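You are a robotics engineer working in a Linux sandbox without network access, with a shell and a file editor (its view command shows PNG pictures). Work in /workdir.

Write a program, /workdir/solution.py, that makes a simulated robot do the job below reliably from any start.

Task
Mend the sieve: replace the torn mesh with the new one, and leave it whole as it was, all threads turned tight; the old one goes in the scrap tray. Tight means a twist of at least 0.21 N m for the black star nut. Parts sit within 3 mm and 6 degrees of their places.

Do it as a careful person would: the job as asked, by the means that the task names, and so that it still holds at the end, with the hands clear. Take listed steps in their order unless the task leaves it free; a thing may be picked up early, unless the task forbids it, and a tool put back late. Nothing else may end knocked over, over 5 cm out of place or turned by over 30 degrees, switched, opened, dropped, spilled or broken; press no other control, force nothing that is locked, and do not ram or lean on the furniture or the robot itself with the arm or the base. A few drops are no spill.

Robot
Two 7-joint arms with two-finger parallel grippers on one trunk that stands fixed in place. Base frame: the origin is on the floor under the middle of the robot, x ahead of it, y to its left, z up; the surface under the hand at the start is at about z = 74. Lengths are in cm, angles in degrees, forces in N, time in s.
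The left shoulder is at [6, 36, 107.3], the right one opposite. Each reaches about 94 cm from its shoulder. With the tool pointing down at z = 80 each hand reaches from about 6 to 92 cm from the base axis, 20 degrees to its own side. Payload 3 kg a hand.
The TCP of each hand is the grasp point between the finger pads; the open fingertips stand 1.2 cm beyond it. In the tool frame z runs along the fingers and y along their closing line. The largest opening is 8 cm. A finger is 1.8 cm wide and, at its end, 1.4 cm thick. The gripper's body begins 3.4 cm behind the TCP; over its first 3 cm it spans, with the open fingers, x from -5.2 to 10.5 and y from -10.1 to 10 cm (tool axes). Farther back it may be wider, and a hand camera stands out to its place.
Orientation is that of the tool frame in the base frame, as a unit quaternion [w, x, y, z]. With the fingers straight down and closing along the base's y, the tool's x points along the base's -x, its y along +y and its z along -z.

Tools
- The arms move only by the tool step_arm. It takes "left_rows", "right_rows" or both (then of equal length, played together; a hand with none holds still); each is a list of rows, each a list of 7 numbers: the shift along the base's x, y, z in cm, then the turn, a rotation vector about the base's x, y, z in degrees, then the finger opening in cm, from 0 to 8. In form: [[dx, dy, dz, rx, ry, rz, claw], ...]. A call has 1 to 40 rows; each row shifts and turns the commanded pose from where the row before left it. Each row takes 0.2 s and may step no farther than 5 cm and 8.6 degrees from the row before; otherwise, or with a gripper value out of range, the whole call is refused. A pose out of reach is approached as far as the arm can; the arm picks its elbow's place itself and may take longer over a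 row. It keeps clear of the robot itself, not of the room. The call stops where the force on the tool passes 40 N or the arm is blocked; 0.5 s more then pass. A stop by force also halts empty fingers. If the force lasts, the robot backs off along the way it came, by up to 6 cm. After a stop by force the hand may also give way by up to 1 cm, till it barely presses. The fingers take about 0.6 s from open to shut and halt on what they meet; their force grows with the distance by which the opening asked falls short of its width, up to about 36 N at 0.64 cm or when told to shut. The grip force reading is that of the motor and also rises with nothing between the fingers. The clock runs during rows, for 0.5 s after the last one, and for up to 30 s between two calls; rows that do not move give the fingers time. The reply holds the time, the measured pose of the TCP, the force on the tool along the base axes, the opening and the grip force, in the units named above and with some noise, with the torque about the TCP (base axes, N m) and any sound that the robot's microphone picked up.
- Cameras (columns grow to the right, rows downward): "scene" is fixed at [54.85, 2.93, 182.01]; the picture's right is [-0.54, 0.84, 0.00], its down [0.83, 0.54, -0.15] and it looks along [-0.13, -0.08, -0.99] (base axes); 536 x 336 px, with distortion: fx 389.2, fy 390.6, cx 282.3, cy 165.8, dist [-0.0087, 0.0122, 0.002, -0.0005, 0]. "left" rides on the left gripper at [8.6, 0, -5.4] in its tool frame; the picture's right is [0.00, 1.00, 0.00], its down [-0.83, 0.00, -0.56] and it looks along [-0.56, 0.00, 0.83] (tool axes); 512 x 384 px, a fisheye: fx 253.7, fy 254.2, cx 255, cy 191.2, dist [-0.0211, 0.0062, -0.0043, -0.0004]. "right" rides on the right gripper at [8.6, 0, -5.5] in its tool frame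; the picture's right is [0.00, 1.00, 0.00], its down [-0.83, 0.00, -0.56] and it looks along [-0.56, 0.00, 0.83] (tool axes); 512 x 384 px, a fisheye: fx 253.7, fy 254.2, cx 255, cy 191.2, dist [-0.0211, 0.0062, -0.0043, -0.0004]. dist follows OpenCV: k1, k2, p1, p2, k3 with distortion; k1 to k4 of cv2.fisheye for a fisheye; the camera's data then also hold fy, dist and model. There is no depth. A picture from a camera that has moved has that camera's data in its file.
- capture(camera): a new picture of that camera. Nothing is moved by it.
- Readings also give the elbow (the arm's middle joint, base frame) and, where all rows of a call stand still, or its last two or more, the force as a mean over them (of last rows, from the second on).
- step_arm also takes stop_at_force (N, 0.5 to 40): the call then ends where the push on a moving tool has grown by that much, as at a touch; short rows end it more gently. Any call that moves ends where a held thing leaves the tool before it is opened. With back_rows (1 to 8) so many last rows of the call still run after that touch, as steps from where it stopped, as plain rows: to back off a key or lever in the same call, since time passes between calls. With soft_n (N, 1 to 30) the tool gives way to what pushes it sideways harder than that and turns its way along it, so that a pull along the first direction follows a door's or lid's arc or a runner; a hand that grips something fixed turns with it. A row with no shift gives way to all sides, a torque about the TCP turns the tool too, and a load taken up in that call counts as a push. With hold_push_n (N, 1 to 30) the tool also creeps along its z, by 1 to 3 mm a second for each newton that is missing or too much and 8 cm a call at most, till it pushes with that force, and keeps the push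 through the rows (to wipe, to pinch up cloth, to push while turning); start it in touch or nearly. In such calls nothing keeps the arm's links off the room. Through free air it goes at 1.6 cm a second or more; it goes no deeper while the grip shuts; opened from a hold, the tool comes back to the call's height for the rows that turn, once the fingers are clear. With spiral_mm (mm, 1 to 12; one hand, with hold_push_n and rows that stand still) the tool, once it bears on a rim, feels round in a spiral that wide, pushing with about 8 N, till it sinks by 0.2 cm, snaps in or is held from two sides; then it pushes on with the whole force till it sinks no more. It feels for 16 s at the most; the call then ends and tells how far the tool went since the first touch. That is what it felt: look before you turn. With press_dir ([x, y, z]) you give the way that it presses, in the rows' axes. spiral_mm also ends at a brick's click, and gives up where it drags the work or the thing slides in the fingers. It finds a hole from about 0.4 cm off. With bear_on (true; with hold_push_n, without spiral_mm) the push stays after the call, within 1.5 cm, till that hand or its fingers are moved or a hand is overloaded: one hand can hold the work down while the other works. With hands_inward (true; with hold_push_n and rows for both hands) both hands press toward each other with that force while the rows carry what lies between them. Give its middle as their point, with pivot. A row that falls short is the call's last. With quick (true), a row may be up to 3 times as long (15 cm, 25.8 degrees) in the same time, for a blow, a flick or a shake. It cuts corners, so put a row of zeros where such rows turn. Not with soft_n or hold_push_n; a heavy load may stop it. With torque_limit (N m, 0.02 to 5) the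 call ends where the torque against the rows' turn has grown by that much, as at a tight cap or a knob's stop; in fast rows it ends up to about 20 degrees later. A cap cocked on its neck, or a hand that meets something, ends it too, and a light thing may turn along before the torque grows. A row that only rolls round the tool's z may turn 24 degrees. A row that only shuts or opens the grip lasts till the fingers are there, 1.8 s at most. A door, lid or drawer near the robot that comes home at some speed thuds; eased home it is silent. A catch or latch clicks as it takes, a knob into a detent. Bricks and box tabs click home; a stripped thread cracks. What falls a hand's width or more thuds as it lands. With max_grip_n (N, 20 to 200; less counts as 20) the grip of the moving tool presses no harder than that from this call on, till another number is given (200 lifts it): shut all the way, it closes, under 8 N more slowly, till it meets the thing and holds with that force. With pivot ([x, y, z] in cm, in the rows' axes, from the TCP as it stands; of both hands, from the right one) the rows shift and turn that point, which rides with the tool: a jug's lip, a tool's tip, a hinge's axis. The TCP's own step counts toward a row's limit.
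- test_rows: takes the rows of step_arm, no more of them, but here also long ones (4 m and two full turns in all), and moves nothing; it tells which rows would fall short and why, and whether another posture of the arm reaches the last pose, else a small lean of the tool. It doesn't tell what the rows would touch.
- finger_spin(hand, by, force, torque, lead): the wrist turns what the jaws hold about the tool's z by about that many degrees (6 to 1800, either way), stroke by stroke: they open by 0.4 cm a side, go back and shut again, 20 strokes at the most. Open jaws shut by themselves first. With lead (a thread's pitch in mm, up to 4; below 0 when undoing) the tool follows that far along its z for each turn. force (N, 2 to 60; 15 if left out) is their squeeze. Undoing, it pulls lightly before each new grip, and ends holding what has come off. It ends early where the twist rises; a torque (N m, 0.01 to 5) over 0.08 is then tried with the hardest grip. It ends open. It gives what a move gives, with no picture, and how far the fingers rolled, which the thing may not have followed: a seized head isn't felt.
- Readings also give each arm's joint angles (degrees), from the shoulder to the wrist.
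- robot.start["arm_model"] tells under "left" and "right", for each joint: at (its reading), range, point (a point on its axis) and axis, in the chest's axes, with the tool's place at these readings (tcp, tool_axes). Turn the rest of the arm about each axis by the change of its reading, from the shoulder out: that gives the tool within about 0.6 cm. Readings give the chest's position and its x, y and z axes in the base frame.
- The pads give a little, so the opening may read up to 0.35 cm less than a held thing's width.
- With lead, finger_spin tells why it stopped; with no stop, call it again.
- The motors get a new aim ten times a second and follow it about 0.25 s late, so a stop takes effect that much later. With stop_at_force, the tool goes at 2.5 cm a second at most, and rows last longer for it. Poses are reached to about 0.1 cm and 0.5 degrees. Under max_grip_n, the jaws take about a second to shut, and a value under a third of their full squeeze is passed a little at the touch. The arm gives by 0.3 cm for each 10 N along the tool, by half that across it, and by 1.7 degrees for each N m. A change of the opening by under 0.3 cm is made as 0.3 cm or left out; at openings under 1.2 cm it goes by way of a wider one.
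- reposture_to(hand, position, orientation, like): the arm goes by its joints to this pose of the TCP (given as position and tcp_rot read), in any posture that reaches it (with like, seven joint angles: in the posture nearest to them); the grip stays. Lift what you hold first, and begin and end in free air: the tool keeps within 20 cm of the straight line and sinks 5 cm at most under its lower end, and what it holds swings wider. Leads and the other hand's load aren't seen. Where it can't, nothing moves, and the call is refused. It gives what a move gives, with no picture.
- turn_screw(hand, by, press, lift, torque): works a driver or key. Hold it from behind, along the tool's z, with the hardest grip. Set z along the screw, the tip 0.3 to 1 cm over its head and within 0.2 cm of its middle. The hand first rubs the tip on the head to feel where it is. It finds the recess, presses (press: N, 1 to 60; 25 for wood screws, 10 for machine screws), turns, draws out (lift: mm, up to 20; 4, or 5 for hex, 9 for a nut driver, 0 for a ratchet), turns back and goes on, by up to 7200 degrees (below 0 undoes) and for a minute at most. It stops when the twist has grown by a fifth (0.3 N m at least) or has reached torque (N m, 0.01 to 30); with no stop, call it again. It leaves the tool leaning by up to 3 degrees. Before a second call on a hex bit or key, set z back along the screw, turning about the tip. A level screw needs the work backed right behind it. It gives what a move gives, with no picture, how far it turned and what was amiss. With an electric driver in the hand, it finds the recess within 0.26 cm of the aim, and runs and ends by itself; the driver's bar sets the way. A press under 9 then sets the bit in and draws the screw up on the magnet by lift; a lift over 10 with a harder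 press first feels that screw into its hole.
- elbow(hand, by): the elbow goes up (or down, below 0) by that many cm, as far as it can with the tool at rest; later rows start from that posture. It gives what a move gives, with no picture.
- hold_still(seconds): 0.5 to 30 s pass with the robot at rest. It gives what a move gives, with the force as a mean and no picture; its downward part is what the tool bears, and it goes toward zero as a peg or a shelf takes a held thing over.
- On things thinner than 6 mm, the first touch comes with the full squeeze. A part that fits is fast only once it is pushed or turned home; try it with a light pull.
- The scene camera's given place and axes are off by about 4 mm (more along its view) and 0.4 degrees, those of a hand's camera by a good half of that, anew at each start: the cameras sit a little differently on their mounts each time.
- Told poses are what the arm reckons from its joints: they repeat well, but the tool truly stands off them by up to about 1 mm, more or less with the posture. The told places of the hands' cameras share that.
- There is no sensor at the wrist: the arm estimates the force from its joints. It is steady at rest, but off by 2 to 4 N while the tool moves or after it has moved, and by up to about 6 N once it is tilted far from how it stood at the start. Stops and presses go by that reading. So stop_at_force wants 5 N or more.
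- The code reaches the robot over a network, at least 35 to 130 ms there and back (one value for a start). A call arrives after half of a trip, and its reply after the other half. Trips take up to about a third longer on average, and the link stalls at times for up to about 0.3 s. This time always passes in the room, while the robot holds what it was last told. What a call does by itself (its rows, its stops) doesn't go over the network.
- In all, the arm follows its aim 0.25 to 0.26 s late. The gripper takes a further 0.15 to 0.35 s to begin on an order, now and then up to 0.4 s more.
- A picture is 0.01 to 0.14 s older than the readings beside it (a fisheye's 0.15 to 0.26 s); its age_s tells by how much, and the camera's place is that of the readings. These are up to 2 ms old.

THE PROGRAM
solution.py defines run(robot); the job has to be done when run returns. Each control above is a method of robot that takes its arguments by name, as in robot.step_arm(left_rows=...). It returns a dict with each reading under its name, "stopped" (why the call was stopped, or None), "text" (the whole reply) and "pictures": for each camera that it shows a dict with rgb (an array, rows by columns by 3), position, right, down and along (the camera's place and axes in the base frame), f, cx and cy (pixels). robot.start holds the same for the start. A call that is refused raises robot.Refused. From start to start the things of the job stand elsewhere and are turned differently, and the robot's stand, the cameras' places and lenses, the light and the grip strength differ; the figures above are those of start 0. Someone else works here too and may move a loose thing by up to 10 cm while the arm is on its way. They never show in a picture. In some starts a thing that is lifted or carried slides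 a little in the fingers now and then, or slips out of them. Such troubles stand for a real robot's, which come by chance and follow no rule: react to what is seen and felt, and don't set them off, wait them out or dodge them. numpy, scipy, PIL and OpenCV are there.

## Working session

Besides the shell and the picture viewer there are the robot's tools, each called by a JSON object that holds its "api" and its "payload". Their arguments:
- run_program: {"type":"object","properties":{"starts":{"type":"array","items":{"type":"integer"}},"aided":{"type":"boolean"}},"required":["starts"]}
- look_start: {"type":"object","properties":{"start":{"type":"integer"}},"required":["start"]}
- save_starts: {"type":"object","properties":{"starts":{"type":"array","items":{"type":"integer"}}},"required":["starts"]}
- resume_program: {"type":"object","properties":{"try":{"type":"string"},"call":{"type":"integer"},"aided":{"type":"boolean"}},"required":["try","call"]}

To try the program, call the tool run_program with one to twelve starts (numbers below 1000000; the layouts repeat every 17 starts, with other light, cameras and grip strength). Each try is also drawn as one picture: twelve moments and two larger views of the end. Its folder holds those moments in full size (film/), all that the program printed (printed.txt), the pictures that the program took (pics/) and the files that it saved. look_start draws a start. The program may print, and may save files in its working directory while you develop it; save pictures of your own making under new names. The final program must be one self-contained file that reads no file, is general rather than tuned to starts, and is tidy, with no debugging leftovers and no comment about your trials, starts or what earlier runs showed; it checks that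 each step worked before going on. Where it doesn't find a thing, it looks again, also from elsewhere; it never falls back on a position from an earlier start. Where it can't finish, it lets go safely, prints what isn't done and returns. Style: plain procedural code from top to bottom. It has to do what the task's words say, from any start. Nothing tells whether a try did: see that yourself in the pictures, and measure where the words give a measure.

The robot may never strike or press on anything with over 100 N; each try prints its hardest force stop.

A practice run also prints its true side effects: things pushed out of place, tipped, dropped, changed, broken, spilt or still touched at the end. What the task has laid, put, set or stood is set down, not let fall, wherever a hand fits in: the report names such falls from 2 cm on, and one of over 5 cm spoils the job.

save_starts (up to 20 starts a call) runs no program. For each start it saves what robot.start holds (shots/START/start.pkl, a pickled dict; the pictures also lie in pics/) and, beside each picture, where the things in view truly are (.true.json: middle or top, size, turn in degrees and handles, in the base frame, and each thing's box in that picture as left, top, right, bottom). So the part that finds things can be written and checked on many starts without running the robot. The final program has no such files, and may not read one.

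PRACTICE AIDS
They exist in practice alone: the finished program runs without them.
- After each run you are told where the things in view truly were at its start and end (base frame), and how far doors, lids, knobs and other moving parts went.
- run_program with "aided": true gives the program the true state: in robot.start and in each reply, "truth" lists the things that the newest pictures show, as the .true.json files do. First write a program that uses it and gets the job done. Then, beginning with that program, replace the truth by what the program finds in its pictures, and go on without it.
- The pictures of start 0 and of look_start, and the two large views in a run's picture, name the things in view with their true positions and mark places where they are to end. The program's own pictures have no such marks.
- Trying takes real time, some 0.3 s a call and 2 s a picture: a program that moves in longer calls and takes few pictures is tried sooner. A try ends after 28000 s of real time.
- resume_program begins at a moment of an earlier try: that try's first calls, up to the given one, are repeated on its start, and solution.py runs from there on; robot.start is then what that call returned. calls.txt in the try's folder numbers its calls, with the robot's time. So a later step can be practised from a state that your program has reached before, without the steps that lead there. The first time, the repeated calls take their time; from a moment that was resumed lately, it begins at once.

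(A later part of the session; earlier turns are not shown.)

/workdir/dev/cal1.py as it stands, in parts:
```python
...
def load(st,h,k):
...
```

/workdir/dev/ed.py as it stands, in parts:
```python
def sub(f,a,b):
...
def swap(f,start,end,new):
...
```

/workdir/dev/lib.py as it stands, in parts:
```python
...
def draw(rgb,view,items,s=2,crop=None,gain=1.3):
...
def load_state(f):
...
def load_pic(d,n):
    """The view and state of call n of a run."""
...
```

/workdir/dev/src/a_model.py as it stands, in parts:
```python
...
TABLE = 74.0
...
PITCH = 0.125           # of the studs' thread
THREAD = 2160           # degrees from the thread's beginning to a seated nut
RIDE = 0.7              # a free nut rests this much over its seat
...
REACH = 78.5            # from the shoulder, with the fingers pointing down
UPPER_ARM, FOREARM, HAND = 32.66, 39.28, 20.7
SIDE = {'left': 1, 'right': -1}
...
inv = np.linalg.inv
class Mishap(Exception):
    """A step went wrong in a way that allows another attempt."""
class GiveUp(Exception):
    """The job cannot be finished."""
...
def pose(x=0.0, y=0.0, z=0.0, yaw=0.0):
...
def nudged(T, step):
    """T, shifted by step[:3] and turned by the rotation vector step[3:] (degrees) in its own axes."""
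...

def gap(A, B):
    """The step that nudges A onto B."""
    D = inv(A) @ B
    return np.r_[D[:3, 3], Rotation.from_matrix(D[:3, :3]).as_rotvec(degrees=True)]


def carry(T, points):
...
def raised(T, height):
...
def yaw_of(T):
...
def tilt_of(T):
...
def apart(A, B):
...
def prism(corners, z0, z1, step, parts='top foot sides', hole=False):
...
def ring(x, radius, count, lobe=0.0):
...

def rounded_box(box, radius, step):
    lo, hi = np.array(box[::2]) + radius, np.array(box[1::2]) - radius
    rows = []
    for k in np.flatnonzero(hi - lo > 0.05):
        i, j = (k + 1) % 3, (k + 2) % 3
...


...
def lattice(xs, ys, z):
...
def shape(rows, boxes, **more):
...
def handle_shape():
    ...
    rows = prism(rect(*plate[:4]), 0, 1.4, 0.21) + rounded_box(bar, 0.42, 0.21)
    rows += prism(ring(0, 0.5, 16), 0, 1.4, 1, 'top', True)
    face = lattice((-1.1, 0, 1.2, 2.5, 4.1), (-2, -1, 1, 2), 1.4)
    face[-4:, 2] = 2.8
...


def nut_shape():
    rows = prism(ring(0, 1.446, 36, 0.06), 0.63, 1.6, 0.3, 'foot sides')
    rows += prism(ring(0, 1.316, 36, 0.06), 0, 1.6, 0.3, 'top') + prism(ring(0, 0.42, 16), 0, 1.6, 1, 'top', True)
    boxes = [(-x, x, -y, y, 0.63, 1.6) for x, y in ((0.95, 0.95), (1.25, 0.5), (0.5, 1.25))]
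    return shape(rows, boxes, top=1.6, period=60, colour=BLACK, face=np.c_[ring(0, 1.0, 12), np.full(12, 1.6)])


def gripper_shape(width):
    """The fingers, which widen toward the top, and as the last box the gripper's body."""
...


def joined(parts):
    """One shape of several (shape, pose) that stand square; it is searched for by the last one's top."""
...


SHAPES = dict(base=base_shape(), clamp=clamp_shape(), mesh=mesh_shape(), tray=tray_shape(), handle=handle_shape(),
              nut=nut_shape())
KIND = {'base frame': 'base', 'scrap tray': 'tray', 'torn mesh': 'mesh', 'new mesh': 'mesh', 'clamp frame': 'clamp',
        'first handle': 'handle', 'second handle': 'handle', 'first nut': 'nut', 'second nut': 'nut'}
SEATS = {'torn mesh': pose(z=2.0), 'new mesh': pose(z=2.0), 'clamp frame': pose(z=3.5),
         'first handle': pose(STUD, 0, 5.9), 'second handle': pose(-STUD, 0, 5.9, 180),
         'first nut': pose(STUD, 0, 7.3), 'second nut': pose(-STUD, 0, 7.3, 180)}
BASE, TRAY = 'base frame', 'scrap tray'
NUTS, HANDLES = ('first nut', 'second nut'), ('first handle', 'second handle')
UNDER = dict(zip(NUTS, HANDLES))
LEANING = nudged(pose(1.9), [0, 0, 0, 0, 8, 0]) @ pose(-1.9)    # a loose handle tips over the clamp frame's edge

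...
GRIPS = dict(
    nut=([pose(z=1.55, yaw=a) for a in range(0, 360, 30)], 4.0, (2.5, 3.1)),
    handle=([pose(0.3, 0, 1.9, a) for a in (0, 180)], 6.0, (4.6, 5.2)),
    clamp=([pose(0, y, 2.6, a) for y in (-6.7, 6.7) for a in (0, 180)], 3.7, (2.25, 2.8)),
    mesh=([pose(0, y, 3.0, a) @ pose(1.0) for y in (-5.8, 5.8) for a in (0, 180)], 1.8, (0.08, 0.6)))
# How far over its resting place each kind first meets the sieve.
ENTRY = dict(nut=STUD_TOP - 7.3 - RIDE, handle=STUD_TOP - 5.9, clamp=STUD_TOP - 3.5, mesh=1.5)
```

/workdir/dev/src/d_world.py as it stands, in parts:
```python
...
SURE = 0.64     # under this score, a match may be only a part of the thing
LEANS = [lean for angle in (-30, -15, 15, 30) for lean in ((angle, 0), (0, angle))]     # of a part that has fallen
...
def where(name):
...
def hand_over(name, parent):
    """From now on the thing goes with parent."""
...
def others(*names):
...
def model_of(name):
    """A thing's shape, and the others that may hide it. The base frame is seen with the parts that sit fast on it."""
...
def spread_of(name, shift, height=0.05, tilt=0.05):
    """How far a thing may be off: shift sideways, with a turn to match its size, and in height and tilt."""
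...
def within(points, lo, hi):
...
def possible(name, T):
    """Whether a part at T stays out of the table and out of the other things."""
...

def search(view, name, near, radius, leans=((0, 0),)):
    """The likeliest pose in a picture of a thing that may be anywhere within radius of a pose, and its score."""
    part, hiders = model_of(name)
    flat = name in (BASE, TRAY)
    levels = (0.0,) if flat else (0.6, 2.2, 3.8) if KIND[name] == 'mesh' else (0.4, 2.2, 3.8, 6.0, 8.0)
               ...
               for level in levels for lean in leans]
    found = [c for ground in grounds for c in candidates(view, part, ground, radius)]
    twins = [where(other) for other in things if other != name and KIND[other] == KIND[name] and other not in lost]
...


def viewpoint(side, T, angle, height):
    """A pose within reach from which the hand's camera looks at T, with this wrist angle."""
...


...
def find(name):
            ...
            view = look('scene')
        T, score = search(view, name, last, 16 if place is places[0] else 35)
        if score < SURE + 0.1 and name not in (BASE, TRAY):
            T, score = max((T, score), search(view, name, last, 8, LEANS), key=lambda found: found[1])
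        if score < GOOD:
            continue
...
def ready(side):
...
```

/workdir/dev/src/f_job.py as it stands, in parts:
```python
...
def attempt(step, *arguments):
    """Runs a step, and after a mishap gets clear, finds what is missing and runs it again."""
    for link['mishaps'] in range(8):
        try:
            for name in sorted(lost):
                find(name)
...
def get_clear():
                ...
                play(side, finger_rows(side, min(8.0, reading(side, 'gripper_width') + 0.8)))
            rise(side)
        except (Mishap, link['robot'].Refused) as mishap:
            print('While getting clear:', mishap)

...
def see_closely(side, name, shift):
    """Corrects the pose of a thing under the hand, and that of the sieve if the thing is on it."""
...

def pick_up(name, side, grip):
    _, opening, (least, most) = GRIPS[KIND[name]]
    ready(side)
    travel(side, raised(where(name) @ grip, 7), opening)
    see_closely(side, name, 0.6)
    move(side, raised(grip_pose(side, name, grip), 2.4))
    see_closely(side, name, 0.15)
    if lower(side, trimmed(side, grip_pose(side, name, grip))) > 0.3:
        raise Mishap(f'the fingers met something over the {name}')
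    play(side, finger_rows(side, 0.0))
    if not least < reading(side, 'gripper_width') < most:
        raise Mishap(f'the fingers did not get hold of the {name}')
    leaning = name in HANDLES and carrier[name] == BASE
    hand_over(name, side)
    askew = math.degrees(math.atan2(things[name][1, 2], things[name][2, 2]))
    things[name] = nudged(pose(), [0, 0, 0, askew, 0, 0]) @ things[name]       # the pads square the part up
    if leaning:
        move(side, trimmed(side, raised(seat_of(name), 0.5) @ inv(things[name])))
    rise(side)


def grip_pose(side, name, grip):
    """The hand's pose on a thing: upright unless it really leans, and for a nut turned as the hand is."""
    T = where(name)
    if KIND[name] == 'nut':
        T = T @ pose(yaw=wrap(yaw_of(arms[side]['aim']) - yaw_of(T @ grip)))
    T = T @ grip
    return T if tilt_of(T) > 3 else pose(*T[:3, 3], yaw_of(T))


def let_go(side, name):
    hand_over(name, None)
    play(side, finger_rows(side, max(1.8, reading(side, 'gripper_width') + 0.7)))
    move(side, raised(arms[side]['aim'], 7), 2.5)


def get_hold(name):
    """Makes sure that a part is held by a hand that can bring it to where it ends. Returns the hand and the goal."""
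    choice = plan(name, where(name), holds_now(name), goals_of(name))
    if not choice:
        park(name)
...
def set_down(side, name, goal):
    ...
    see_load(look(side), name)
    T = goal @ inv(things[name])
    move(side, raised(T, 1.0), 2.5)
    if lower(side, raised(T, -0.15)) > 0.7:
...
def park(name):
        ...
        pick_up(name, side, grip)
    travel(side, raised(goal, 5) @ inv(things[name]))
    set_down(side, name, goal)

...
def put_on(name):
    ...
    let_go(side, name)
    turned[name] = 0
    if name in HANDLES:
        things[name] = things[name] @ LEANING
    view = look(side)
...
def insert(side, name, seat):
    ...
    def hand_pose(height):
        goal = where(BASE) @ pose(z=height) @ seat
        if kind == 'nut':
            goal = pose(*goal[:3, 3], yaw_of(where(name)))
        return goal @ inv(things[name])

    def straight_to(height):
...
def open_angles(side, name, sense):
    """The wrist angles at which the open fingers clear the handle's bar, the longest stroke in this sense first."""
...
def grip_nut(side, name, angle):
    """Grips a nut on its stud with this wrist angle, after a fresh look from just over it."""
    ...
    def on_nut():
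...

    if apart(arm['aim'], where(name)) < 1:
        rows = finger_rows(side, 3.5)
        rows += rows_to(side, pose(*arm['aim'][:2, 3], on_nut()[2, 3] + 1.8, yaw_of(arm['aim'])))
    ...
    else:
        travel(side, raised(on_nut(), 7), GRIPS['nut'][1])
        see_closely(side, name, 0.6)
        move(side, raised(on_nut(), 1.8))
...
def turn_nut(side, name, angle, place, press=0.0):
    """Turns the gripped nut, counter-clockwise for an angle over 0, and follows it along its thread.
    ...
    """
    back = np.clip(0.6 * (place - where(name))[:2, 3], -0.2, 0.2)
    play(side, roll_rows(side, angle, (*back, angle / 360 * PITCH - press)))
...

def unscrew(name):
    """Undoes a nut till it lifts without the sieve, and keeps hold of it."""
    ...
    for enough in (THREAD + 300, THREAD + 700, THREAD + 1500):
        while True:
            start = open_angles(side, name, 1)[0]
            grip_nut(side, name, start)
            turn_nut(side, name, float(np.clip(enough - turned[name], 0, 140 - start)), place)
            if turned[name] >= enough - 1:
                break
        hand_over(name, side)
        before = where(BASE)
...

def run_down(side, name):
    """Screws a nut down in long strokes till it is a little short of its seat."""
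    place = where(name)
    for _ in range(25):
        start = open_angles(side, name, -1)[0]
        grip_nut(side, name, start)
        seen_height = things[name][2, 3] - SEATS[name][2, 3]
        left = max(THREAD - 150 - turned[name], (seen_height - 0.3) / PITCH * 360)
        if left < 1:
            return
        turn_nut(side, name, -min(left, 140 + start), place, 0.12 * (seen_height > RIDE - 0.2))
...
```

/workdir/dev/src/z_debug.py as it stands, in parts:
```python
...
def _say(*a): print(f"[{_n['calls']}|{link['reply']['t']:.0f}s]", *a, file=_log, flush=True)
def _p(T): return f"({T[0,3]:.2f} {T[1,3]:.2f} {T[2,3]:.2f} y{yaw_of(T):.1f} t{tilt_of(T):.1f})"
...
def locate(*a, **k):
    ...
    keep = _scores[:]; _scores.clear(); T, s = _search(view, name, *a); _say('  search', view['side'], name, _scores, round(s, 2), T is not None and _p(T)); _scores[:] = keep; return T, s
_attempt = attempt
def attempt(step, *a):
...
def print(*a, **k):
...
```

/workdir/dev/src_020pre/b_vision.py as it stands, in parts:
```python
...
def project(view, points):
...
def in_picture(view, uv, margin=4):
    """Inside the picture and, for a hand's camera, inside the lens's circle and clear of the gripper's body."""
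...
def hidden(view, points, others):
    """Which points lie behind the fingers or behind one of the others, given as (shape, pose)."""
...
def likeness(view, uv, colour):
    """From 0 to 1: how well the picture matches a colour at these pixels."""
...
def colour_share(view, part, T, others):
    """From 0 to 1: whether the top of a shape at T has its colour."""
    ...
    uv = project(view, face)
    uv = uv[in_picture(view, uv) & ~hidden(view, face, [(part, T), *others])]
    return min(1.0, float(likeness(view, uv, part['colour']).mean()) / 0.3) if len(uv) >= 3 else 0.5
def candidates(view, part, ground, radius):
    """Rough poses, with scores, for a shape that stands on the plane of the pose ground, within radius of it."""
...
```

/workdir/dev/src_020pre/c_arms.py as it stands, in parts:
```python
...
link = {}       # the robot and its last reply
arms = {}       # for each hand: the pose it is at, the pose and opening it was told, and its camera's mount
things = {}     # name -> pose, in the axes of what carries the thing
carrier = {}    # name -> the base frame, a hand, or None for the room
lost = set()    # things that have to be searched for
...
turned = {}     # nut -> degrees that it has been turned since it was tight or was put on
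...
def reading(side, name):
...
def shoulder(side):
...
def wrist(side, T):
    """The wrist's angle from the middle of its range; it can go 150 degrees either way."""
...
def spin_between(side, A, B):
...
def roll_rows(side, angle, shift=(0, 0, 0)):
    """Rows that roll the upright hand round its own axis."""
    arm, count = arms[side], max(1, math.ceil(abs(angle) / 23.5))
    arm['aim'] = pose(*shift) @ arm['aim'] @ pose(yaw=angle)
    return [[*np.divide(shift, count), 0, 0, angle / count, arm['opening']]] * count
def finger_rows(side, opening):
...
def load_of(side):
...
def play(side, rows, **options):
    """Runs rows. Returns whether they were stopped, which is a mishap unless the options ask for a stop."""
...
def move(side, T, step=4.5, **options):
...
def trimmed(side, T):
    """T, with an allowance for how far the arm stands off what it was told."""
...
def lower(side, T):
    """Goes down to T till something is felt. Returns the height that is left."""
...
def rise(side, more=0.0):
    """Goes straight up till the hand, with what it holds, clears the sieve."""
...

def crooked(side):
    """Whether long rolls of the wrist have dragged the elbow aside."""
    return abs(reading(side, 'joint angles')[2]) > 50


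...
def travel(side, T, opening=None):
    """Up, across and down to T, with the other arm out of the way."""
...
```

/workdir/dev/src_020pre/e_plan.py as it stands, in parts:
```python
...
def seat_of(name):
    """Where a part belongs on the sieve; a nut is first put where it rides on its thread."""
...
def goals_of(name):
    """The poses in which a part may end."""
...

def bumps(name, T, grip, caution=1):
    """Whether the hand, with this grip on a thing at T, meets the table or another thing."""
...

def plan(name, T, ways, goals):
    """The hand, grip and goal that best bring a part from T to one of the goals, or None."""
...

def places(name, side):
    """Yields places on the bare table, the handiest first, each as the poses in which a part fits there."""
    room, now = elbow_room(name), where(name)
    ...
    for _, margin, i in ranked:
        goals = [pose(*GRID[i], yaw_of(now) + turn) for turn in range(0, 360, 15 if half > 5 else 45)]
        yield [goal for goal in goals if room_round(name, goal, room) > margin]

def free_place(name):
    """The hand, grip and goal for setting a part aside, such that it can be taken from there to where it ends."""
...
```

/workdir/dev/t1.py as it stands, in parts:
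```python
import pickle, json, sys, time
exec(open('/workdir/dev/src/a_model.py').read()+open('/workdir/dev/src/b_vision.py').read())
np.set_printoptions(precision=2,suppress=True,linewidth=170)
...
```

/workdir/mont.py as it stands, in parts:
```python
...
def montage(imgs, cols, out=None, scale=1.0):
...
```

{"api": "run_program", "payload": {"starts": [10], "aided": true}}

```text
start 10: the program ran to its end; ended at 127 s after 63 calls; force stops 0; side effects: none; picture: runs/022_start10/film.png
truly, at the start (base frame, cm): sieve base frame middle [47.6, 14.4, 78.6], turned -85.0 degrees; new mesh middle [54.4, 41.6, 76.4], turned 115.0 degrees; sieve clamp frame middle [47.6, 14.4, 78.9], turned -85.0 degrees; green sieve handle middle [46.6, 26.1, 81.3], turned 95.0 degrees; green sieve handle middle [48.6, 2.8, 81.3], turned -85.0 degrees; black star nut middle [46.8, 24.5, 82.1], turned -85.0 degrees; black star nut middle [48.4, 4.4, 82.1], turned -85.0 degrees; torn mesh middle [47.6, 14.4, 77.5], turned -85.0 degrees; scrap tray top [48.3, -15.6, 74.4], turned -113.0 degrees; scrap tray middle [48.3, -15.6, 75.7], turned -113.0 degrees; mesh board middle [52.4, 50.5, 75.1], turned -83.0 degrees
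truly, at the end (base frame, cm): sieve base frame middle [47.8, 14.4, 78.6], turned -86.0 degrees; new mesh middle [54.4, 41.9, 76.4], turned 115.0 degrees; sieve clamp frame middle [47.8, 14.4, 78.9], turned -86.0 degrees; green sieve handle middle [47.0, 26.1, 81.3], turned 94.0 degrees; green sieve handle middle [48.7, 2.8, 81.3], turned -86.0 degrees; black star nut middle [47.1, 24.5, 82.1], turned -86.0 degrees; black star nut middle [48.6, 4.4, 82.1], turned -86.0 degrees; torn mesh middle [47.8, 14.4, 77.5], turned -86.0 degrees; scrap tray top [48.3, -15.6, 74.4], turned -113.0 degrees; mesh board middle [52.4, 50.5, 75.1], turned -83.0 degrees
, 55.5, -0.7, 100.7, -1.2, -16.1, 1.5] [36.0, 29.19, 118.41] [-4.3, 2.0, 3.0] stopped in row 21 (left hand): the force on the tool changed by as muc
lean -50 z=[-0.75  0.17  0.64] t53.7 [77.96, 20.09, 92.04] -12.7 50.3 [11.8, 37.2, 0.3, 112.5, -1.8, -20.0, 1.4] [31.11, 30.71, 127.5] [-0.1, 0.9, -3.5] 
   touch t58.7 [78.22, 20.01, 78.95] -12.6 50.9 [12.1, 56.2, 0.0, 102.6, -1.3, -29.8, 1.0] [36.2, 29.49, 117.98] [0.7, 1.7, -4.2] stopped in row 18 (left hand): the arm was blocked (forearm on somethi
lean -60 z=[-0.85  0.19  0.5 ] t65.6 [78.05, 20.02, 91.97] -12.6 59.9 [66.5, 58.0, -59.2, 101.0, 145.1, 24.9, -101.3] [24.1, 12.2, 120.49] [-0.1, 0.8, -3.6] 
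   touch t70.7 [78.05, 20.06, 79.91] -12.6 59.5 [76.3, 98.9, -73.1, 98.3, 161.0, 37.6, -74.4] [21.0, 7.89, 100.01] [-0.6, 0.3, -3.2] stopped in row 14 (left hand): the force on the tool changed by as muc
lean 30 z=[-0.49  0.11  0.87] t81.0 [78.0, 20.04, 92.03] 167.6 30.2 [11.7, 33.6, 0.8, 105.4, -0.6, 10.8, -179.6] [29.79, 30.91, 129.1] [-0.3, 0.7, -1.7] 
   touch t87.3 [78.07, 20.08, 75.5] 167.5 30.0 [11.3, 54.3, 0.5, 97.5, -5.0, -1.8, -175.9] [35.91, 29.89, 119.01] [-0.1, 0.4, -1.1] stopped in row 23 (left hand): the force on the tool changed by as muc
lean 40 z=[-0.63  0.14  0.77] t91.3 [77.93, 19.98, 91.97] 167.4 40.1 [11.5, 34.5, -0.1, 110.0, -7.8, -4.6, -173.1] [30.19, 31.1, 128.71] [-0.6, 0.7, -3.2] 
   touch t97.6 [78.43, 19.83, 76.26] 167.5 41.0 [14.7, 56.6, -4.5, 99.3, -9.9, -17.1, -168.3] [36.1, 28.81, 117.81] [-1.0, 1.0, -4.1] stopped in row 23 (left hand): the arm was blocked (forearm on somethi
lean 50 z=[-0.75  0.17  0.64] t102.3 [77.97, 20.1, 92.01] 167.5 49.7 [17.6, 37.3, -8.7, 112.0, -14.0, -19.3, -164.1] [30.78, 29.4, 127.5] [0.0, 1.4, -4.1] 
   touch t107.7 [78.27, 19.98, 81.4] 167.5 50.8 [18.3, 52.9, -9.0, 104.7, -9.2, -28.4, -166.1] [35.01, 27.81, 119.9] [-0.6, -0.7, -4.7] stopped in row 15 (left hand): the arm was blocked (forearm on somethi
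lean 60 z=[-0.85  0.19  0.5 ] t115.0 [77.97, 19.95, 92.03] 167.4 59.7 [-41.9, 58.4, 59.8, 101.1, -145.0, 24.8, -79.4] [32.4, 50.09, 120.29] [-0.8, 0.1, -3.7] 
   touch t120.0 [77.96, 19.86, 77.82] 167.4 59.8 [-40.9, 80.3, 59.1, 94.0, -163.3, 30.1, -79.2] [34.71, 51.49, 108.41] [-0.2, -0.1, -4.6] stopped in row 18 (left hand): the arm was blocked (forearm on somethi
lean 70 z=[-0.92  0.2   0.34] t125.7 [78.01, 19.97, 92.09] 167.0 69.4 [-53.1, 82.2, 75.3, 105.7, -163.4, 36.6, -90.7] [31.39, 56.5, 109.49] [-1.0, -0.6, -6.2] 
the left hand fell short
```

```bash
cd /workdir && cut -c1-230 runs/022_start10/printed.txt | head -12; python - <<'EOF'
import pickle
s=pickle.load(open('shots/6/start.pkl','rb'))
print(str(s['arm_model']['left'])[:1500])
EOF
```

```text
lean 0 z=[0. 0. 1.] t13.0 [78.03, 19.96, 92.06] -12.7 0.4 [12.6, 42.8, 0.0, 77.3, -0.3, 59.6, 0.0] [32.91, 30.0, 124.91] [0.4, 0.0, -0.1] 
   touch t19.4 [78.01, 20.01, 75.22] -12.7 0.3 [12.4, 59.2, 0.2, 74.4, -0.5, 46.2, 0.1] [36.59, 29.21, 116.4] [0.1, 1.0, -0.5] stopped in row 23 (left hand): the force on the tool changed by as muc
lean -20 z=[-0.33  0.07  0.94] t22.6 [77.98, 19.98, 92.06] -12.6 20.0 [12.1, 34.5, 0.5, 98.6, -0.5, 26.9, 0.2] [30.1, 30.79, 128.7] [0.8, 0.8, -1.0] 
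   touch t28.7 [77.98, 19.99, 75.47] -12.7 19.9 [12.1, 53.6, 0.4, 92.8, -0.8, 13.7, 0.3] [35.6, 29.6, 119.41] [-13.0, 4.2, 14.4] stopped in row 23 (left hand): the force on the tool changed by as muc
lean -30 z=[-0.49  0.11  0.87] t32.3 [78.04, 20.01, 92.02] -12.5 30.0 [12.3, 33.6, 0.1, 105.3, -1.2, 11.2, 1.1] [29.81, 30.81, 129.09] [0.2, 1.3, -2.7] 
   touch t38.5 [78.04, 19.98, 75.51] -12.4 29.8 [12.6, 54.3, -0.2, 97.6, -1.3, -1.7, 1.4] [35.68, 29.39, 119.1] [1.3, 1.8, -0.2] stopped in row 23 (left hand): the force on the tool changed by as muc
lean -40 z=[-0.63  0.14  0.77] t42.5 [77.92, 19.98, 92.02] -12.6 40.2 [12.6, 34.4, -0.2, 110.2, -1.6, -4.8, 1.4] [30.12, 30.69, 128.71] [-0.9, 1.4, -2.9] 
   touch t48.2 [78.02, 19.97, 76.34] -12.6 39.9 [13.0, 55.5, -0.7, 100.7, -1.2, -16.1, 1.5] [36.0, 29.19, 118.41] [-4.3, 2.0, 3.0] stopped in row 21 (left hand): the force on the tool changed by as muc
lean -50 z=[-0.75  0.17  0.64] t53.7 [77.96, 20.09, 92.04] -12.7 50.3 [11.8, 37.2, 0.3, 112.5, -1.8, -20.0, 1.4] [31.11, 30.71, 127.5] [-0.1, 0.9, -3.5] 
   touch t58.7 [78.22, 20.01, 78.95] -12.6 50.9 [12.1, 56.2, 0.0, 102.6, -1.3, -29.8, 1.0] [36.2, 29.49, 117.98] [0.7, 1.7, -4.2] stopped in row 18 (left hand): the arm was blocked (forearm on somethi
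lean -60 z=[-0.85  0.19  0.5 ] t65.6 [78.05, 20.02, 91.97] -12.6 59.9 [66.5, 58.0, -59.2, 101.0, 145.1, 24.9, -101.3] [24.1, 12.2, 120.49] [-0.1, 0.8, -3.6] 
   touch t70.7 [78.05, 20.06, 79.91] -12.6 59.5 [76.3, 98.9, -73.1, 98.3, 161.0, 37.6, -74.4] [21.0, 7.89, 100.01] [-0.6, 0.3, -3.2] stopped in row 14 (left hand): the force on the tool changed by as muc
{'at': [0.92, -20.2, 5.11, 148.93, 2.22, 51.15, 4.35], 'range': [[-164.0, 164.0], [-99.0, 99.0], [-164.0, 164.0], [6.0, 174.0], [-164.0, 164.0], [-33.0, 179.0], [-209.0, 119.0]], 'point': [[6.0, 36.0, 0.0], [6.0, 36.0, 0.0], [-4.91, 36.18, 29.66], [2.79, 35.32, 32.49], [37.76, 32.36, 14.87], [37.76, 32.36, 14.87], [46.55, 31.7, 4.18]], 'axis': [[0.0, 0.0, -1.0], [0.0161, 0.9999, 0.0], [0.3453, -0.0055, -0.9385], [0.0995, 0.9946, 0.0307], [-0.7774, 0.0584, 0.6263], [0.0754, 0.9972, 0.0006], [-0.0012, -0.0005, 1.0]], 'slides': [False, False, False, False, False, False, False], 'tcp': [46.56, 31.71, -5.82], 'tool_axes': [[-1.0, -0.0004, -0.0012], [-0.0004, 1.0, 0.0005], [0.0012, 0.0005, -1.0]]}
```

View /workdir/runs/022_start10/film.png

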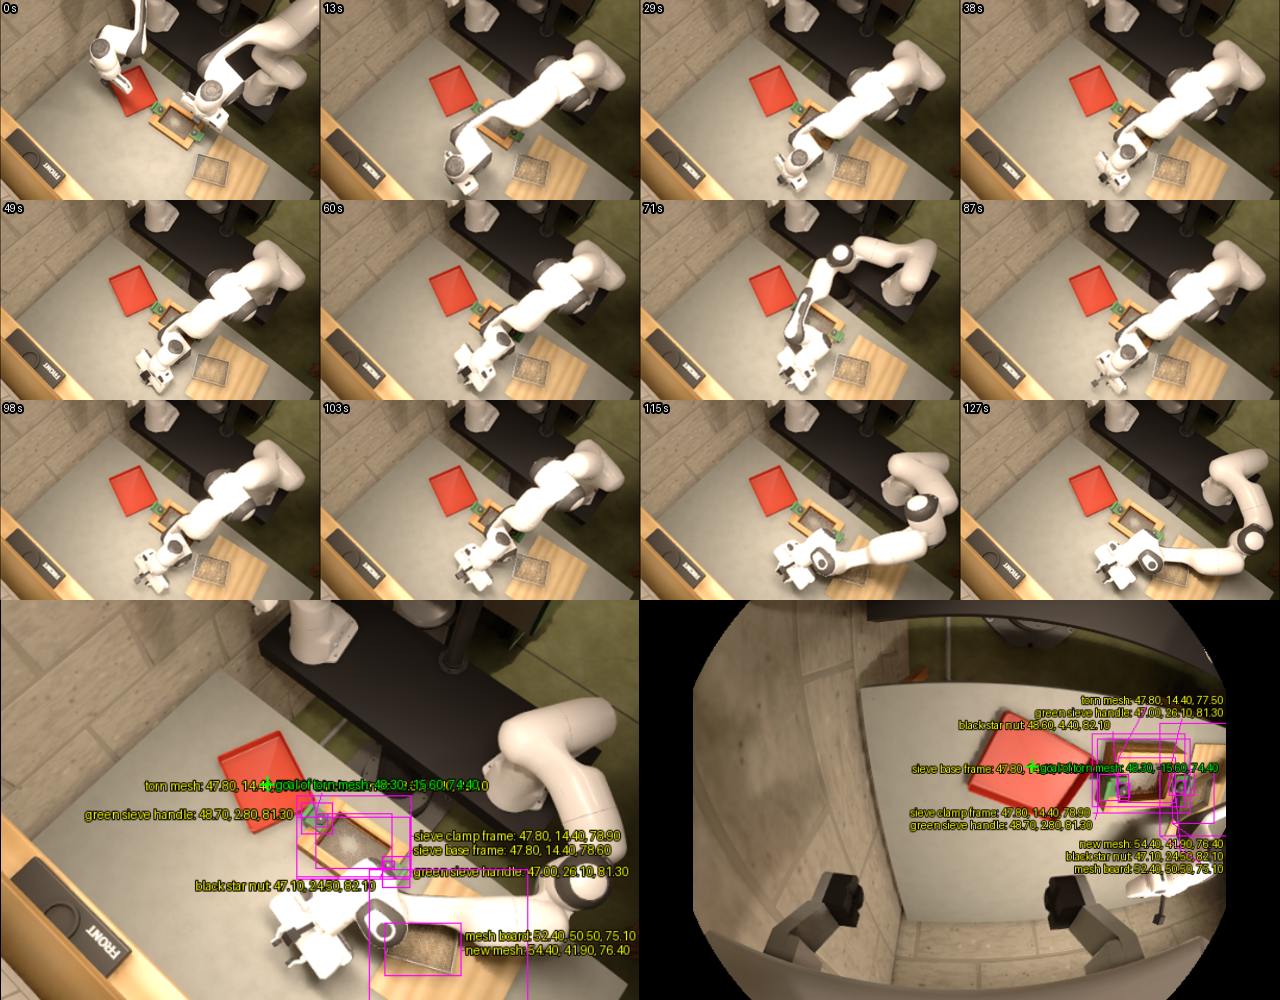

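```bash
cd /workdir && cat > /tmp/e4.py <<'EOF'
exec(open('dev/ed.py').read())
# ---- simple fixes
sub('c_arms.py','''    """Rows that roll the upright hand round its own axis."""
    arm, count = arms[side], max(1, math.ceil(abs(angle) / 23.5))
''','''    """Rows that roll the upright hand round its own axis. Rows that hardly shift may roll three times as far."""
    arm, count = arms[side], math.ceil(max(1, abs(angle) / 23.5, min(10, abs(angle) / 8.3) * np.any(shift)))
''')
sub('c_arms.py','''def crooked(side):
    """Whether long rolls of the wrist have dragged the elbow aside."""
    return abs(reading(side, 'joint angles')[2]) > 50
''','''def crooked(side):
    """Whether long rolls of the wrist have dragged the elbow aside. With a load, the arm puts up with more."""
    return abs(reading(side, 'joint angles')[2]) > (60 if load_of(side) else 42)
''')
sub('f_job.py','''    if apart(arm['aim'], where(name)) < 1:
        rows''','''    over = apart(arm['aim'], where(name)) < 1
    if over:
        rows''')
sub('f_job.py','''    else:
        travel(side, raised(on_nut(), 7), GRIPS['nut'][1])''','''    if not over or crooked(side):
        travel(side, raised(on_nut(), 7), GRIPS['nut'][1])''')
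swap('f_job.py',"    back = np.clip(0.6","def unscrew","""    back, start = np.clip(0.6 * (place - where(name))[:2, 3], -0.2, 0.2), wrist(side, arms[side]['at'])
    try:
        play(side, roll_rows(side, angle, (*back, angle / 360 * PITCH - press)))
    finally:
        angle = wrist(side, arms[side]['at']) - start
        turned[name] += abs(angle)
        height = np.clip(things[name][2, 3] - SEATS[name][2, 3] + angle / 360 * PITCH, 0, RIDE)
        things[name] = pose(*things[name][:2, 3], SEATS[name][2, 3] + height, yaw_of(things[name]) + angle)


""")
sub('f_job.py','''        while True:
            start = open_angles(side, name, 1)[0]
            grip_nut(side, name, start)
            turn_nut(side, name, float(np.clip(enough - turned[name], 0, 140 - start)), place)
            if turned[name] >= enough - 1:
                break
''','''        while turned[name] < enough - 30:
            start = open_angles(side, name, 1)[0]
            grip_nut(side, name, start)
            turn_nut(side, name, min(enough - turned[name], 140 - start), place)
        grip_nut(side, name, min(open_angles(side, name, 1), key=abs))
''')
sub('f_job.py','''            rise(side)
            return
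        things[BASE] = before''','''            turned[name] = 0
            return rise(side)
        things[BASE] = before''')
sub('f_job.py','''    turned[name] = 0
    if name in HANDLES:''','''    if name in HANDLES:''')
sub('f_job.py',"        if left < 1:\n","        if left < 10:\n")
sub('f_job.py','''    run_down(side, name)
    things[UNDER[name]] = SEATS[UNDER[name]]
    while turned[name] < THREAD + 1100:
''','''    try:
        run_down(side, name)
    finally:
        if BASE in lost:        # the nut may have come to its seat early and swung the sieve round
            turned[name] = THREAD
    things[UNDER[name]] = SEATS[UNDER[name]]
    for _ in range(7):
''')
sub('f_job.py',"range(8):\n        try:\n            for name in sorted(lost)","range(10):\n        try:\n            for name in sorted(lost)")

# ---- toppled parts: model
swap('a_model.py','def gripper_shape','def joined','''def gripper_shape(width, body=()):
    """The fingers, which widen toward the top, and the boxes of the body."""
    boxes = [(-1.1, 1.1, *sorted((s * (width / 2 + inner), s * (width / 2 + outer))), low, high) for s in (-1, 1)
             for inner, outer, low, high in ((-0.1, 1.5, -1.3, 1.2), (0.3, 2.1, 1.0, 2.0), (0.6, 2.8, 1.5, 4.0))]
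    return shape([], [*boxes, *body])


''')
sub('a_model.py','''def gap(A, B):''','''def tipped(angle):
    """A turn about y, which leans z toward x."""
    return nudged(pose(), [0, 0, 0, 0, angle, 0])


def gap(A, B):''')
sub('a_model.py',"LEANING = nudged(pose(1.9), [0, 0, 0, 0, 8, 0]) @ pose(-1.9)    #","LEANING = pose(1.9) @ tipped(8) @ pose(-1.9)    #")
sub('a_model.py',"6.0, (4.6, 5.2))","6.0, (4.6, 6.6))")
sub('a_model.py','''# How far over its resting''','''BODY = [(-5.2, 3.4, -10.1, 10.1, 3.4, 12), (-10.5, 5.2, -10.1, 10.1, 5.7, 12), (-9, 9, -9, 9, 14, 30)]
# For the parts that can topple: the middle, and the tilt at which they rest upside down.
TOPPLING = dict(nut=((0, 0, 0.8), 180), handle=((1.6, 0, 0.7), 164))
# How far over its resting''')
sub('a_model.py',"ring(0, 0.42, 16), 0, 1.6, 1, 'top', True)\n    boxes","ring(0, 0.42, 16), 0, 1.6, 1, 'top', True)\n    rows += underside(0.42, 16) + underside(0.8, 24)\n    boxes")
sub('a_model.py',"    rows += prism(ring(0, 0.5, 16), 0, 1.4, 1, 'top', True)\n","    rows += prism(ring(0, 0.5, 16), 0, 1.4, 1, 'top', True) + underside(0.5, 16)\n")
sub('a_model.py','''def rounded_box(''','''def underside(radius, count):
    """A circle that shows only from below."""
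    return [[*row[:9], *-Z, 0.0] for row in prism(ring(0, radius, count), 0, 0, 1, 'foot')]


def rounded_box(''')
sub('b_vision.py',"~hidden(view, face, [(part, T), *others])]","~hidden(view, face, others)]")

# ---- toppled parts: search
sub('d_world.py','''def search(view, name, near, radius, leans=((0, 0),)):
    """The likeliest pose in a picture of a thing that may be anywhere within radius of a pose, and its score."""
    part, hiders = model_of(name)
''','''def lying(kind, tilt, turn):
    """A nut or handle that is turned about its z and tipped toward -x, with its middle over the origin."""
    T = tipped(-tilt) @ pose(yaw=turn) @ inv(pose(*TOPPLING[kind][0]))
    return raised(T, -carry(T, SHAPES[kind]['rows'][:, :3])[:, 2].min())


def best_fit(view, name, poses, spread):
    part, hiders = model_of(name)
    hiders = [] if name == BASE else hiders
    fits = [locate(view, part, T, spread, hiders) for T in poses]
    fits = [(T, score * colour_share(view, part, T, hiders)) for T, score in fits
            if name in (BASE, TRAY) or possible(name, T)]
    return max(fits, key=score_of, default=(None, 0.0))


def score_of(found):
    return found[1]


def taken(name, T):
    """Whether the thing's twin is known to lie there."""
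    return any(apart(T, where(other)) < 1.7 * SHAPES[KIND[name]]['hi'][:, 1].max() for other in things
               if other != name and KIND[other] == KIND[name] and other not in lost)


def search_toppled(view, name, near, radius):
    """Tries each way that a nut or handle can topple, on the best patches of its colour. Returns pose and score."""
    kind, steps = KIND[name], np.arange(-radius, radius, 0.3)
    ground = carry(pose(*near[:2, 3]), lattice(steps, steps, TABLE + 0.3))
    for part, T in others(name):
        flat = carry(inv(T), ground)[:, :2]
        for lo, hi in zip(part['lo'], part['hi']):
            ground[:, 2] = np.maximum(ground[:, 2], (T[2, 3] + hi[2]) * within(flat, [lo[:2]], [hi[:2]]))
    middles = ground + 1.3 * Z
    uv = project(view, middles)
    patch = likeness(view, uv, SHAPES[kind]['colour']) * in_picture(view, uv) * ~hidden(view, middles, others(name))
    patch, size = patch.reshape(len(steps), -1), SHAPES[kind]['hi'][:, 1].max() / 0.5
    patch = cv2.GaussianBlur(patch, (0, 0), size) - cv2.GaussianBlur(patch, (0, 0), 3 * size)
    peaks = np.flatnonzero((patch >= cv2.dilate(patch, np.ones((7, 7)))) & (patch > max(0.1, 0.5 * patch.max())))
    peaks = [i for i in peaks[np.argsort(-patch.ravel()[peaks])] if not taken(name, pose(*ground[i]))][:3]
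    ways = [(90, turn) for turn in range(0, SHAPES[kind]['period'], 90)] + [(TOPPLING[kind][1], 0)]
    poses = [pose(*ground[i], yaw) @ lying(kind, *way) for i in peaks for way in ways for yaw in range(0, 360, 30)]
    return best_fit(view, name, poses, [0.6, 0.6, 0.6, 9, 9, 15])


def search(view, name, near, radius, leans=((0, 0),)):
    """The likeliest pose in a picture of a thing that may be anywhere within radius of a pose, and its score."""
''')
swap('d_world.py',"    found = [c for ground in grounds","def viewpoint",'''    found = [c for ground in grounds for c in candidates(view, model_of(name)[0], ground, radius)]
    found = [T for _, T in sorted(found, key=lambda c: -c[0]) if not taken(name, T)]
    return best_fit(view, name, found[:4 if flat else 8 + 2 * len(leans)],
                    spread_of(name, 0.5, *((0.3, 0.4) if flat else (0.7, 5))))


''')
sub('d_world.py','''        T, score = search(view, name, last, 16 if place is places[0] else 35)
        if score < SURE + 0.1 and name not in (BASE, TRAY):
            T, score = max((T, score), search(view, name, last, 8, LEANS), key=lambda found: found[1])
''','''        radius = 16 if place is places[0] else 35
        found = [search(view, name, last, radius)]
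        if found[0][1] < SURE + 0.1 and name not in (BASE, TRAY):
            found.append(search(view, name, last, 8, LEANS))
        if KIND[name] in TOPPLING:
            found.append(search_toppled(view, name, last, radius))
        T, score = max(found, key=score_of)
''')

# ---- toppled parts: plan
swap('e_plan.py','def bumps','def plan(','''def opening_for(name, grip):
    lengthwise = KIND[name] == 'handle' and abs(grip[0, 1]) > 0.7
    return GRIPS[KIND[name]][1] + 1.6 * lengthwise


def bumps(name, T, grip, caution=1):
    """Whether the hand, with this grip on a thing at T, meets the table or another thing."""
    if KIND[name] != 'nut' and np.linalg.norm(T[:3, 3] - seat_of(name)[:3, 3]) < 1.0 and tilt_of(grip) < 3:
        return False
    hand, body = T @ grip, gripper_shape(opening_for(name, grip), BODY)
    room = caution * np.array([[0.2, 0.2, 0]] * 6 + [[1, 1, 0.3]] * len(BODY))
    lo, hi = body['lo'] - room, body['hi'] + room
    corners = np.vstack([lattice((a[0], b[0]), (a[1], b[1]), a[2]) for a, b in zip(body['lo'], body['hi'])])
    return carry(hand, corners)[:, 2].min() < TABLE - 0.3 * (tilt_of(hand) > 30) or any(
        within(carry(inv(hand) @ P, np.r_[part['rows'][:, :3], part['face']]), lo, hi).any()
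        for part, P in others(name) if apart(P, hand) < 32 + 0.3 * tilt_of(hand))


def strain(side, T):
    """How awkward a pose is for an arm; infinite beyond its range. A hand that leans back lowers the forearm."""
    reach, angle, y = apart(shoulder(side), T @ pose(z=HAND)), abs(wrist(side, T)), T[1, 3]
    back = apart(shoulder(side), T) - reach
    if not 28 < reach < REACH or angle > 150 or y < -40 or back > 8 or tilt_of(T) > 60:
        return math.inf
    return 0.05 * max(0.0, reach - 66) ** 2 + 0.1 * max(0.0, angle - 110) + max(0.0, -30 - y) + 0.5 * tilt_of(T)


def leaning_grips(grips):
    """Grips with a leaning hand, for a part that lies too far out or too near the sieve."""
    return [nudged(grip @ pose(z=0.2), [0, 0, 0, *lean, 0]) for grip in grips for angle in (10, 16, 22)
            for lean in ((0, angle), (0, -angle), (np.sign(inv(grip)[1, 3].round()) * angle, 0))]


def lie_of(name, T):
    """How a part at T rests: its tilt, and the turns about its z that lying() may take for it."""
    kind, tilt, turn = KIND[name], tilt_of(T), math.degrees(math.atan2(-T[2, 1], T[2, 0]))
    if kind not in TOPPLING or tilt < 45:
        return 0, []
    if tilt > 135:
        return TOPPLING[kind][1], range(0, 360, 45) if kind == 'nut' else [0]
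    return 90, [turn if kind == 'nut' else 90 * round(turn / 90)]


def grips_on(name, T, lean=0):
    """The grips for a part at T. One that has toppled is gripped along the line that it has to be rolled about."""
    tilt, turns = lie_of(name, T)
    if not tilt:
        return GRIPS[KIND[name]][0]
    middle = pose(*TOPPLING[KIND[name]][0])
    return [middle @ pose(yaw=-turn) @ tipped(tilt + lean) @ pose(z=0.9, yaw=yaw)
            for turn in turns for yaw in ((0,) if lean else (0, 180))]


def holds(name, T, grips, caution=1):
    """The ways to take a part that lies at T, as (cost, hand, grip). After mishaps, others get their chance."""
    found = [(strain(side, T @ grip) + 0.005 * abs(spin_between(side, arms[side]['aim'], T @ grip))
              + 8 * (side == 'right') + np.random.uniform(0, 2 * link['mishaps']), side, grip)
             for grip in grips for side in SIDE]
    return [hold for hold in found if hold[0] < math.inf and not bumps(name, T, hold[2], caution)]


def holds_now(name, grips, caution=1):
    """The ways to take a part where it is. What is held keeps its hand and grip."""
    if carrier[name] in SIDE:
        return [(0, carrier[name], inv(things[name]))]
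    return holds(name, where(name), grips, caution)


''')
sub('e_plan.py','def places(name, side):\n    """Yields places on the bare table, the handiest first, each as the poses in which a part fits there."""',
 'def places(name, side, lie):\n    """Yields places on the bare table, the handiest first, each as the poses in which a part can lie there."""')
sub('e_plan.py',"yaw_of(now) + turn) for turn","yaw_of(now) + turn) @ lie for turn")
swap('e_plan.py','def free_place',None,'''def usable(name, T):
    """Whether a part at T can be taken on from there: to where it ends, or into a roll if it has toppled."""
    if lie_of(name, T)[0]:
        return holds(name, T, grips_on(name, T, ROLL))
    return plan(name, T, holds(name, T, grips_on(name, T)), goals_of(name))


def free_place(name):
    """The hand, grip and goal for setting a part aside. One that has toppled is rolled a quarter turn if it can be."""
    kind, T = KIND[name], where(name)
    tilt, turns = lie_of(name, T)
    grips = grips_on(name, T)
    leaning = leaning_grips(grips)
    ways = holds_now(name, grips) or holds_now(name, leaning) or holds_now(name, grips + leaning, -1)
    if not ways:
        raise GiveUp(f'the {name} lies where it cannot be gripped')
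    options = [(ways, lying(kind, tilt, turns[0]) if tilt else pose())]
    if tilt:
        options[:0] = [(holds_now(name, [grip]), lying(kind, 90 * (tilt > 90), turn))
                       for turn, grip in zip(turns, grips_on(name, T, ROLL))]
    for ways, lie in options:
        for side in dict.fromkeys(way[1] for way in sorted(ways, key=lambda way: way[0])):
            for goals in islice((goals for goals in places(name, side, lie) if plan(name, T, ways, goals)), 100):
                choice = plan(name, T, ways, [goal for goal in goals if usable(name, goal)])
                if choice:
                    return choice
    raise GiveUp(f'there is no room for the {name}')


''')
sub('a_model.py',"# How far over its resting","ROLL = -35      # the hand's lean at the beginning of a quarter turn\n# How far over its resting")

# ---- toppled parts: handling
swap('f_job.py','def pick_up','def let_go','''def pick_up(name, side, grip):
    least, most = GRIPS[KIND[name]][2]
    ready(side)
    travel(side, raised(where(name) @ grip, 7), opening_for(name, grip))
    see_closely(side, name, 0.6)
    move(side, raised(grip_pose(side, name, grip), 2.4))
    see_closely(side, name, 0.15)
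    if lower(side, trimmed(side, grip_pose(side, name, grip))) > 0.3:
        raise Mishap(f'the fingers met something over the {name}')
    play(side, finger_rows(side, 0.0))
    if not least < reading(side, 'gripper_width') < most:
        raise Mishap(f'the fingers did not get hold of the {name}')
    leaning = name in HANDLES and carrier[name] == BASE
    hand_over(name, side)
    axis = things[name][:3, 2]
    things[name] = nudged(pose(), [0, 0, 0, *np.degrees(axis[1] * np.cross(Y, axis))]) @ things[name]   # pads square it
    if leaning:
        move(side, trimmed(side, raised(seat_of(name), 0.5) @ inv(things[name])))
    rise(side)


def hand_for(side, name, T, grip):
    """The hand's pose with this grip on a part at T. A nut is round, so it is taken as the hand is turned."""
    if KIND[name] == 'nut':
        T = T @ pose(yaw=yaw_of(inv(T) @ arms[side]['aim'] @ inv(grip)))
    return T @ grip


def grip_pose(side, name, grip):
    """The hand's pose on a part: upright, unless it really leans."""
    T = hand_for(side, name, where(name), grip)
    return T if tilt_of(T) > 3 else pose(*T[:3, 3], yaw_of(T))


''')
sub('f_job.py','''    choice = plan(name, where(name), holds_now(name), goals_of(name))
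''','''    choice = plan(name, where(name), holds_now(name, GRIPS[KIND[name]][0]), goals_of(name))
''')
sub('f_job.py',"    T = goal @ inv(things[name])\n    move(side, raised(T, 1.0), 2.5)","    T = hand_for(side, name, goal, inv(things[name]))\n    move(side, raised(T, 1.0), 2.5)")
sub('f_job.py',"    travel(side, raised(goal, 5) @ inv(things[name]))\n    set_down","    travel(side, raised(goal, 5) @ grip)\n    set_down")
sub('f_job.py','''        goal = where(BASE) @ pose(z=height) @ seat
        if kind == 'nut':
            goal = pose(*goal[:3, 3], yaw_of(where(name)))
        return goal @ inv(things[name])
''','''        return hand_for(side, name, where(BASE) @ pose(z=height) @ seat, inv(things[name]))
''')
sub('z_debug.py',"_attempt = attempt","""_toppled = search_toppled
def search_toppled(view, name, *a):
    keep = _scores[:]; _scores.clear(); T, s = _toppled(view, name, *a); _say('  toppled', view['side'], name, sorted(_scores)[::-1][:6], round(s, 2), T is not None and _p(T)); _scores[:] = keep; return T, s
_attempt = attempt""")
EOF
python /tmp/e4.py && ./mk.sh && cat > dev/t13.py <<'EOF'
exec(open('/workdir/dev/lib.py').read())
link['mishaps']=0
d='/workdir/runs/020_start10'; ims=[]
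for n in (95,98,101,109,112,115,121,124):
    v=load_pic(d,n); last=pose(46.6,23.9,74,0); lost.add('first nut')
    t=time.process_time(); T,s=search_toppled(v,'first nut',last,16)
    print(n,round(s,2),T is not None and (carry(T,[0,0,.8]),T[:3,2]),round(time.process_time()-t,1))
    u=project(v,np.array([52.6,23.4,81.3])).astype(int); u=np.clip(u,40,[470,340])
    ims.append(draw(v['rgb'],v,[(SHAPES['nut'],T)] if T is not None else [],4,(u[0]-36,u[1]-36,u[0]+36,u[1]+36),1.8))
montage(ims,4,'view/a.png')
load_state('dev/state13.pkl'); t=time.process_time(); s,g,T=free_place('clamp frame'); print(s,T[:3,3],yaw_of(T),time.process_time()-t)
EOF
python dev/t13.py
```

```text
1607 solution.py
95 0.72 (array([52.86, 23.29, 81.19]), array([-0.99, -0.01, -0.14])) 4.3
98 0.76 (array([43.62, 20.95, 77.52]), array([-0.04,  1.  ,  0.03])) 4.6
101 0.63 (array([52.84, 23.19, 80.98]), array([-1.  ,  0.05, -0.01])) 4.8
109 0.62 (array([52.18, 19.01, 77.15]), array([-0.99, -0.06, -0.14])) 4.4
112 0.34 (array([30.49, 16.89, 75.64]), array([-0.05,  0.99, -0.09])) 5.0
115 0.52 (array([53.  , 23.33, 80.99]), array([-0.89, -0.45, -0.02])) 5.1
121 0.8 (array([51.62, 20.23, 77.38]), array([1.  , 0.08, 0.  ])) 4.5
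124 0.58 (array([59.64, 25.69, 75.31]), array([-0.88, -0.47, -0.03])) 3.8
right [ 87. -21.  74.] 76.99441716109968 0.05339897300000018
```

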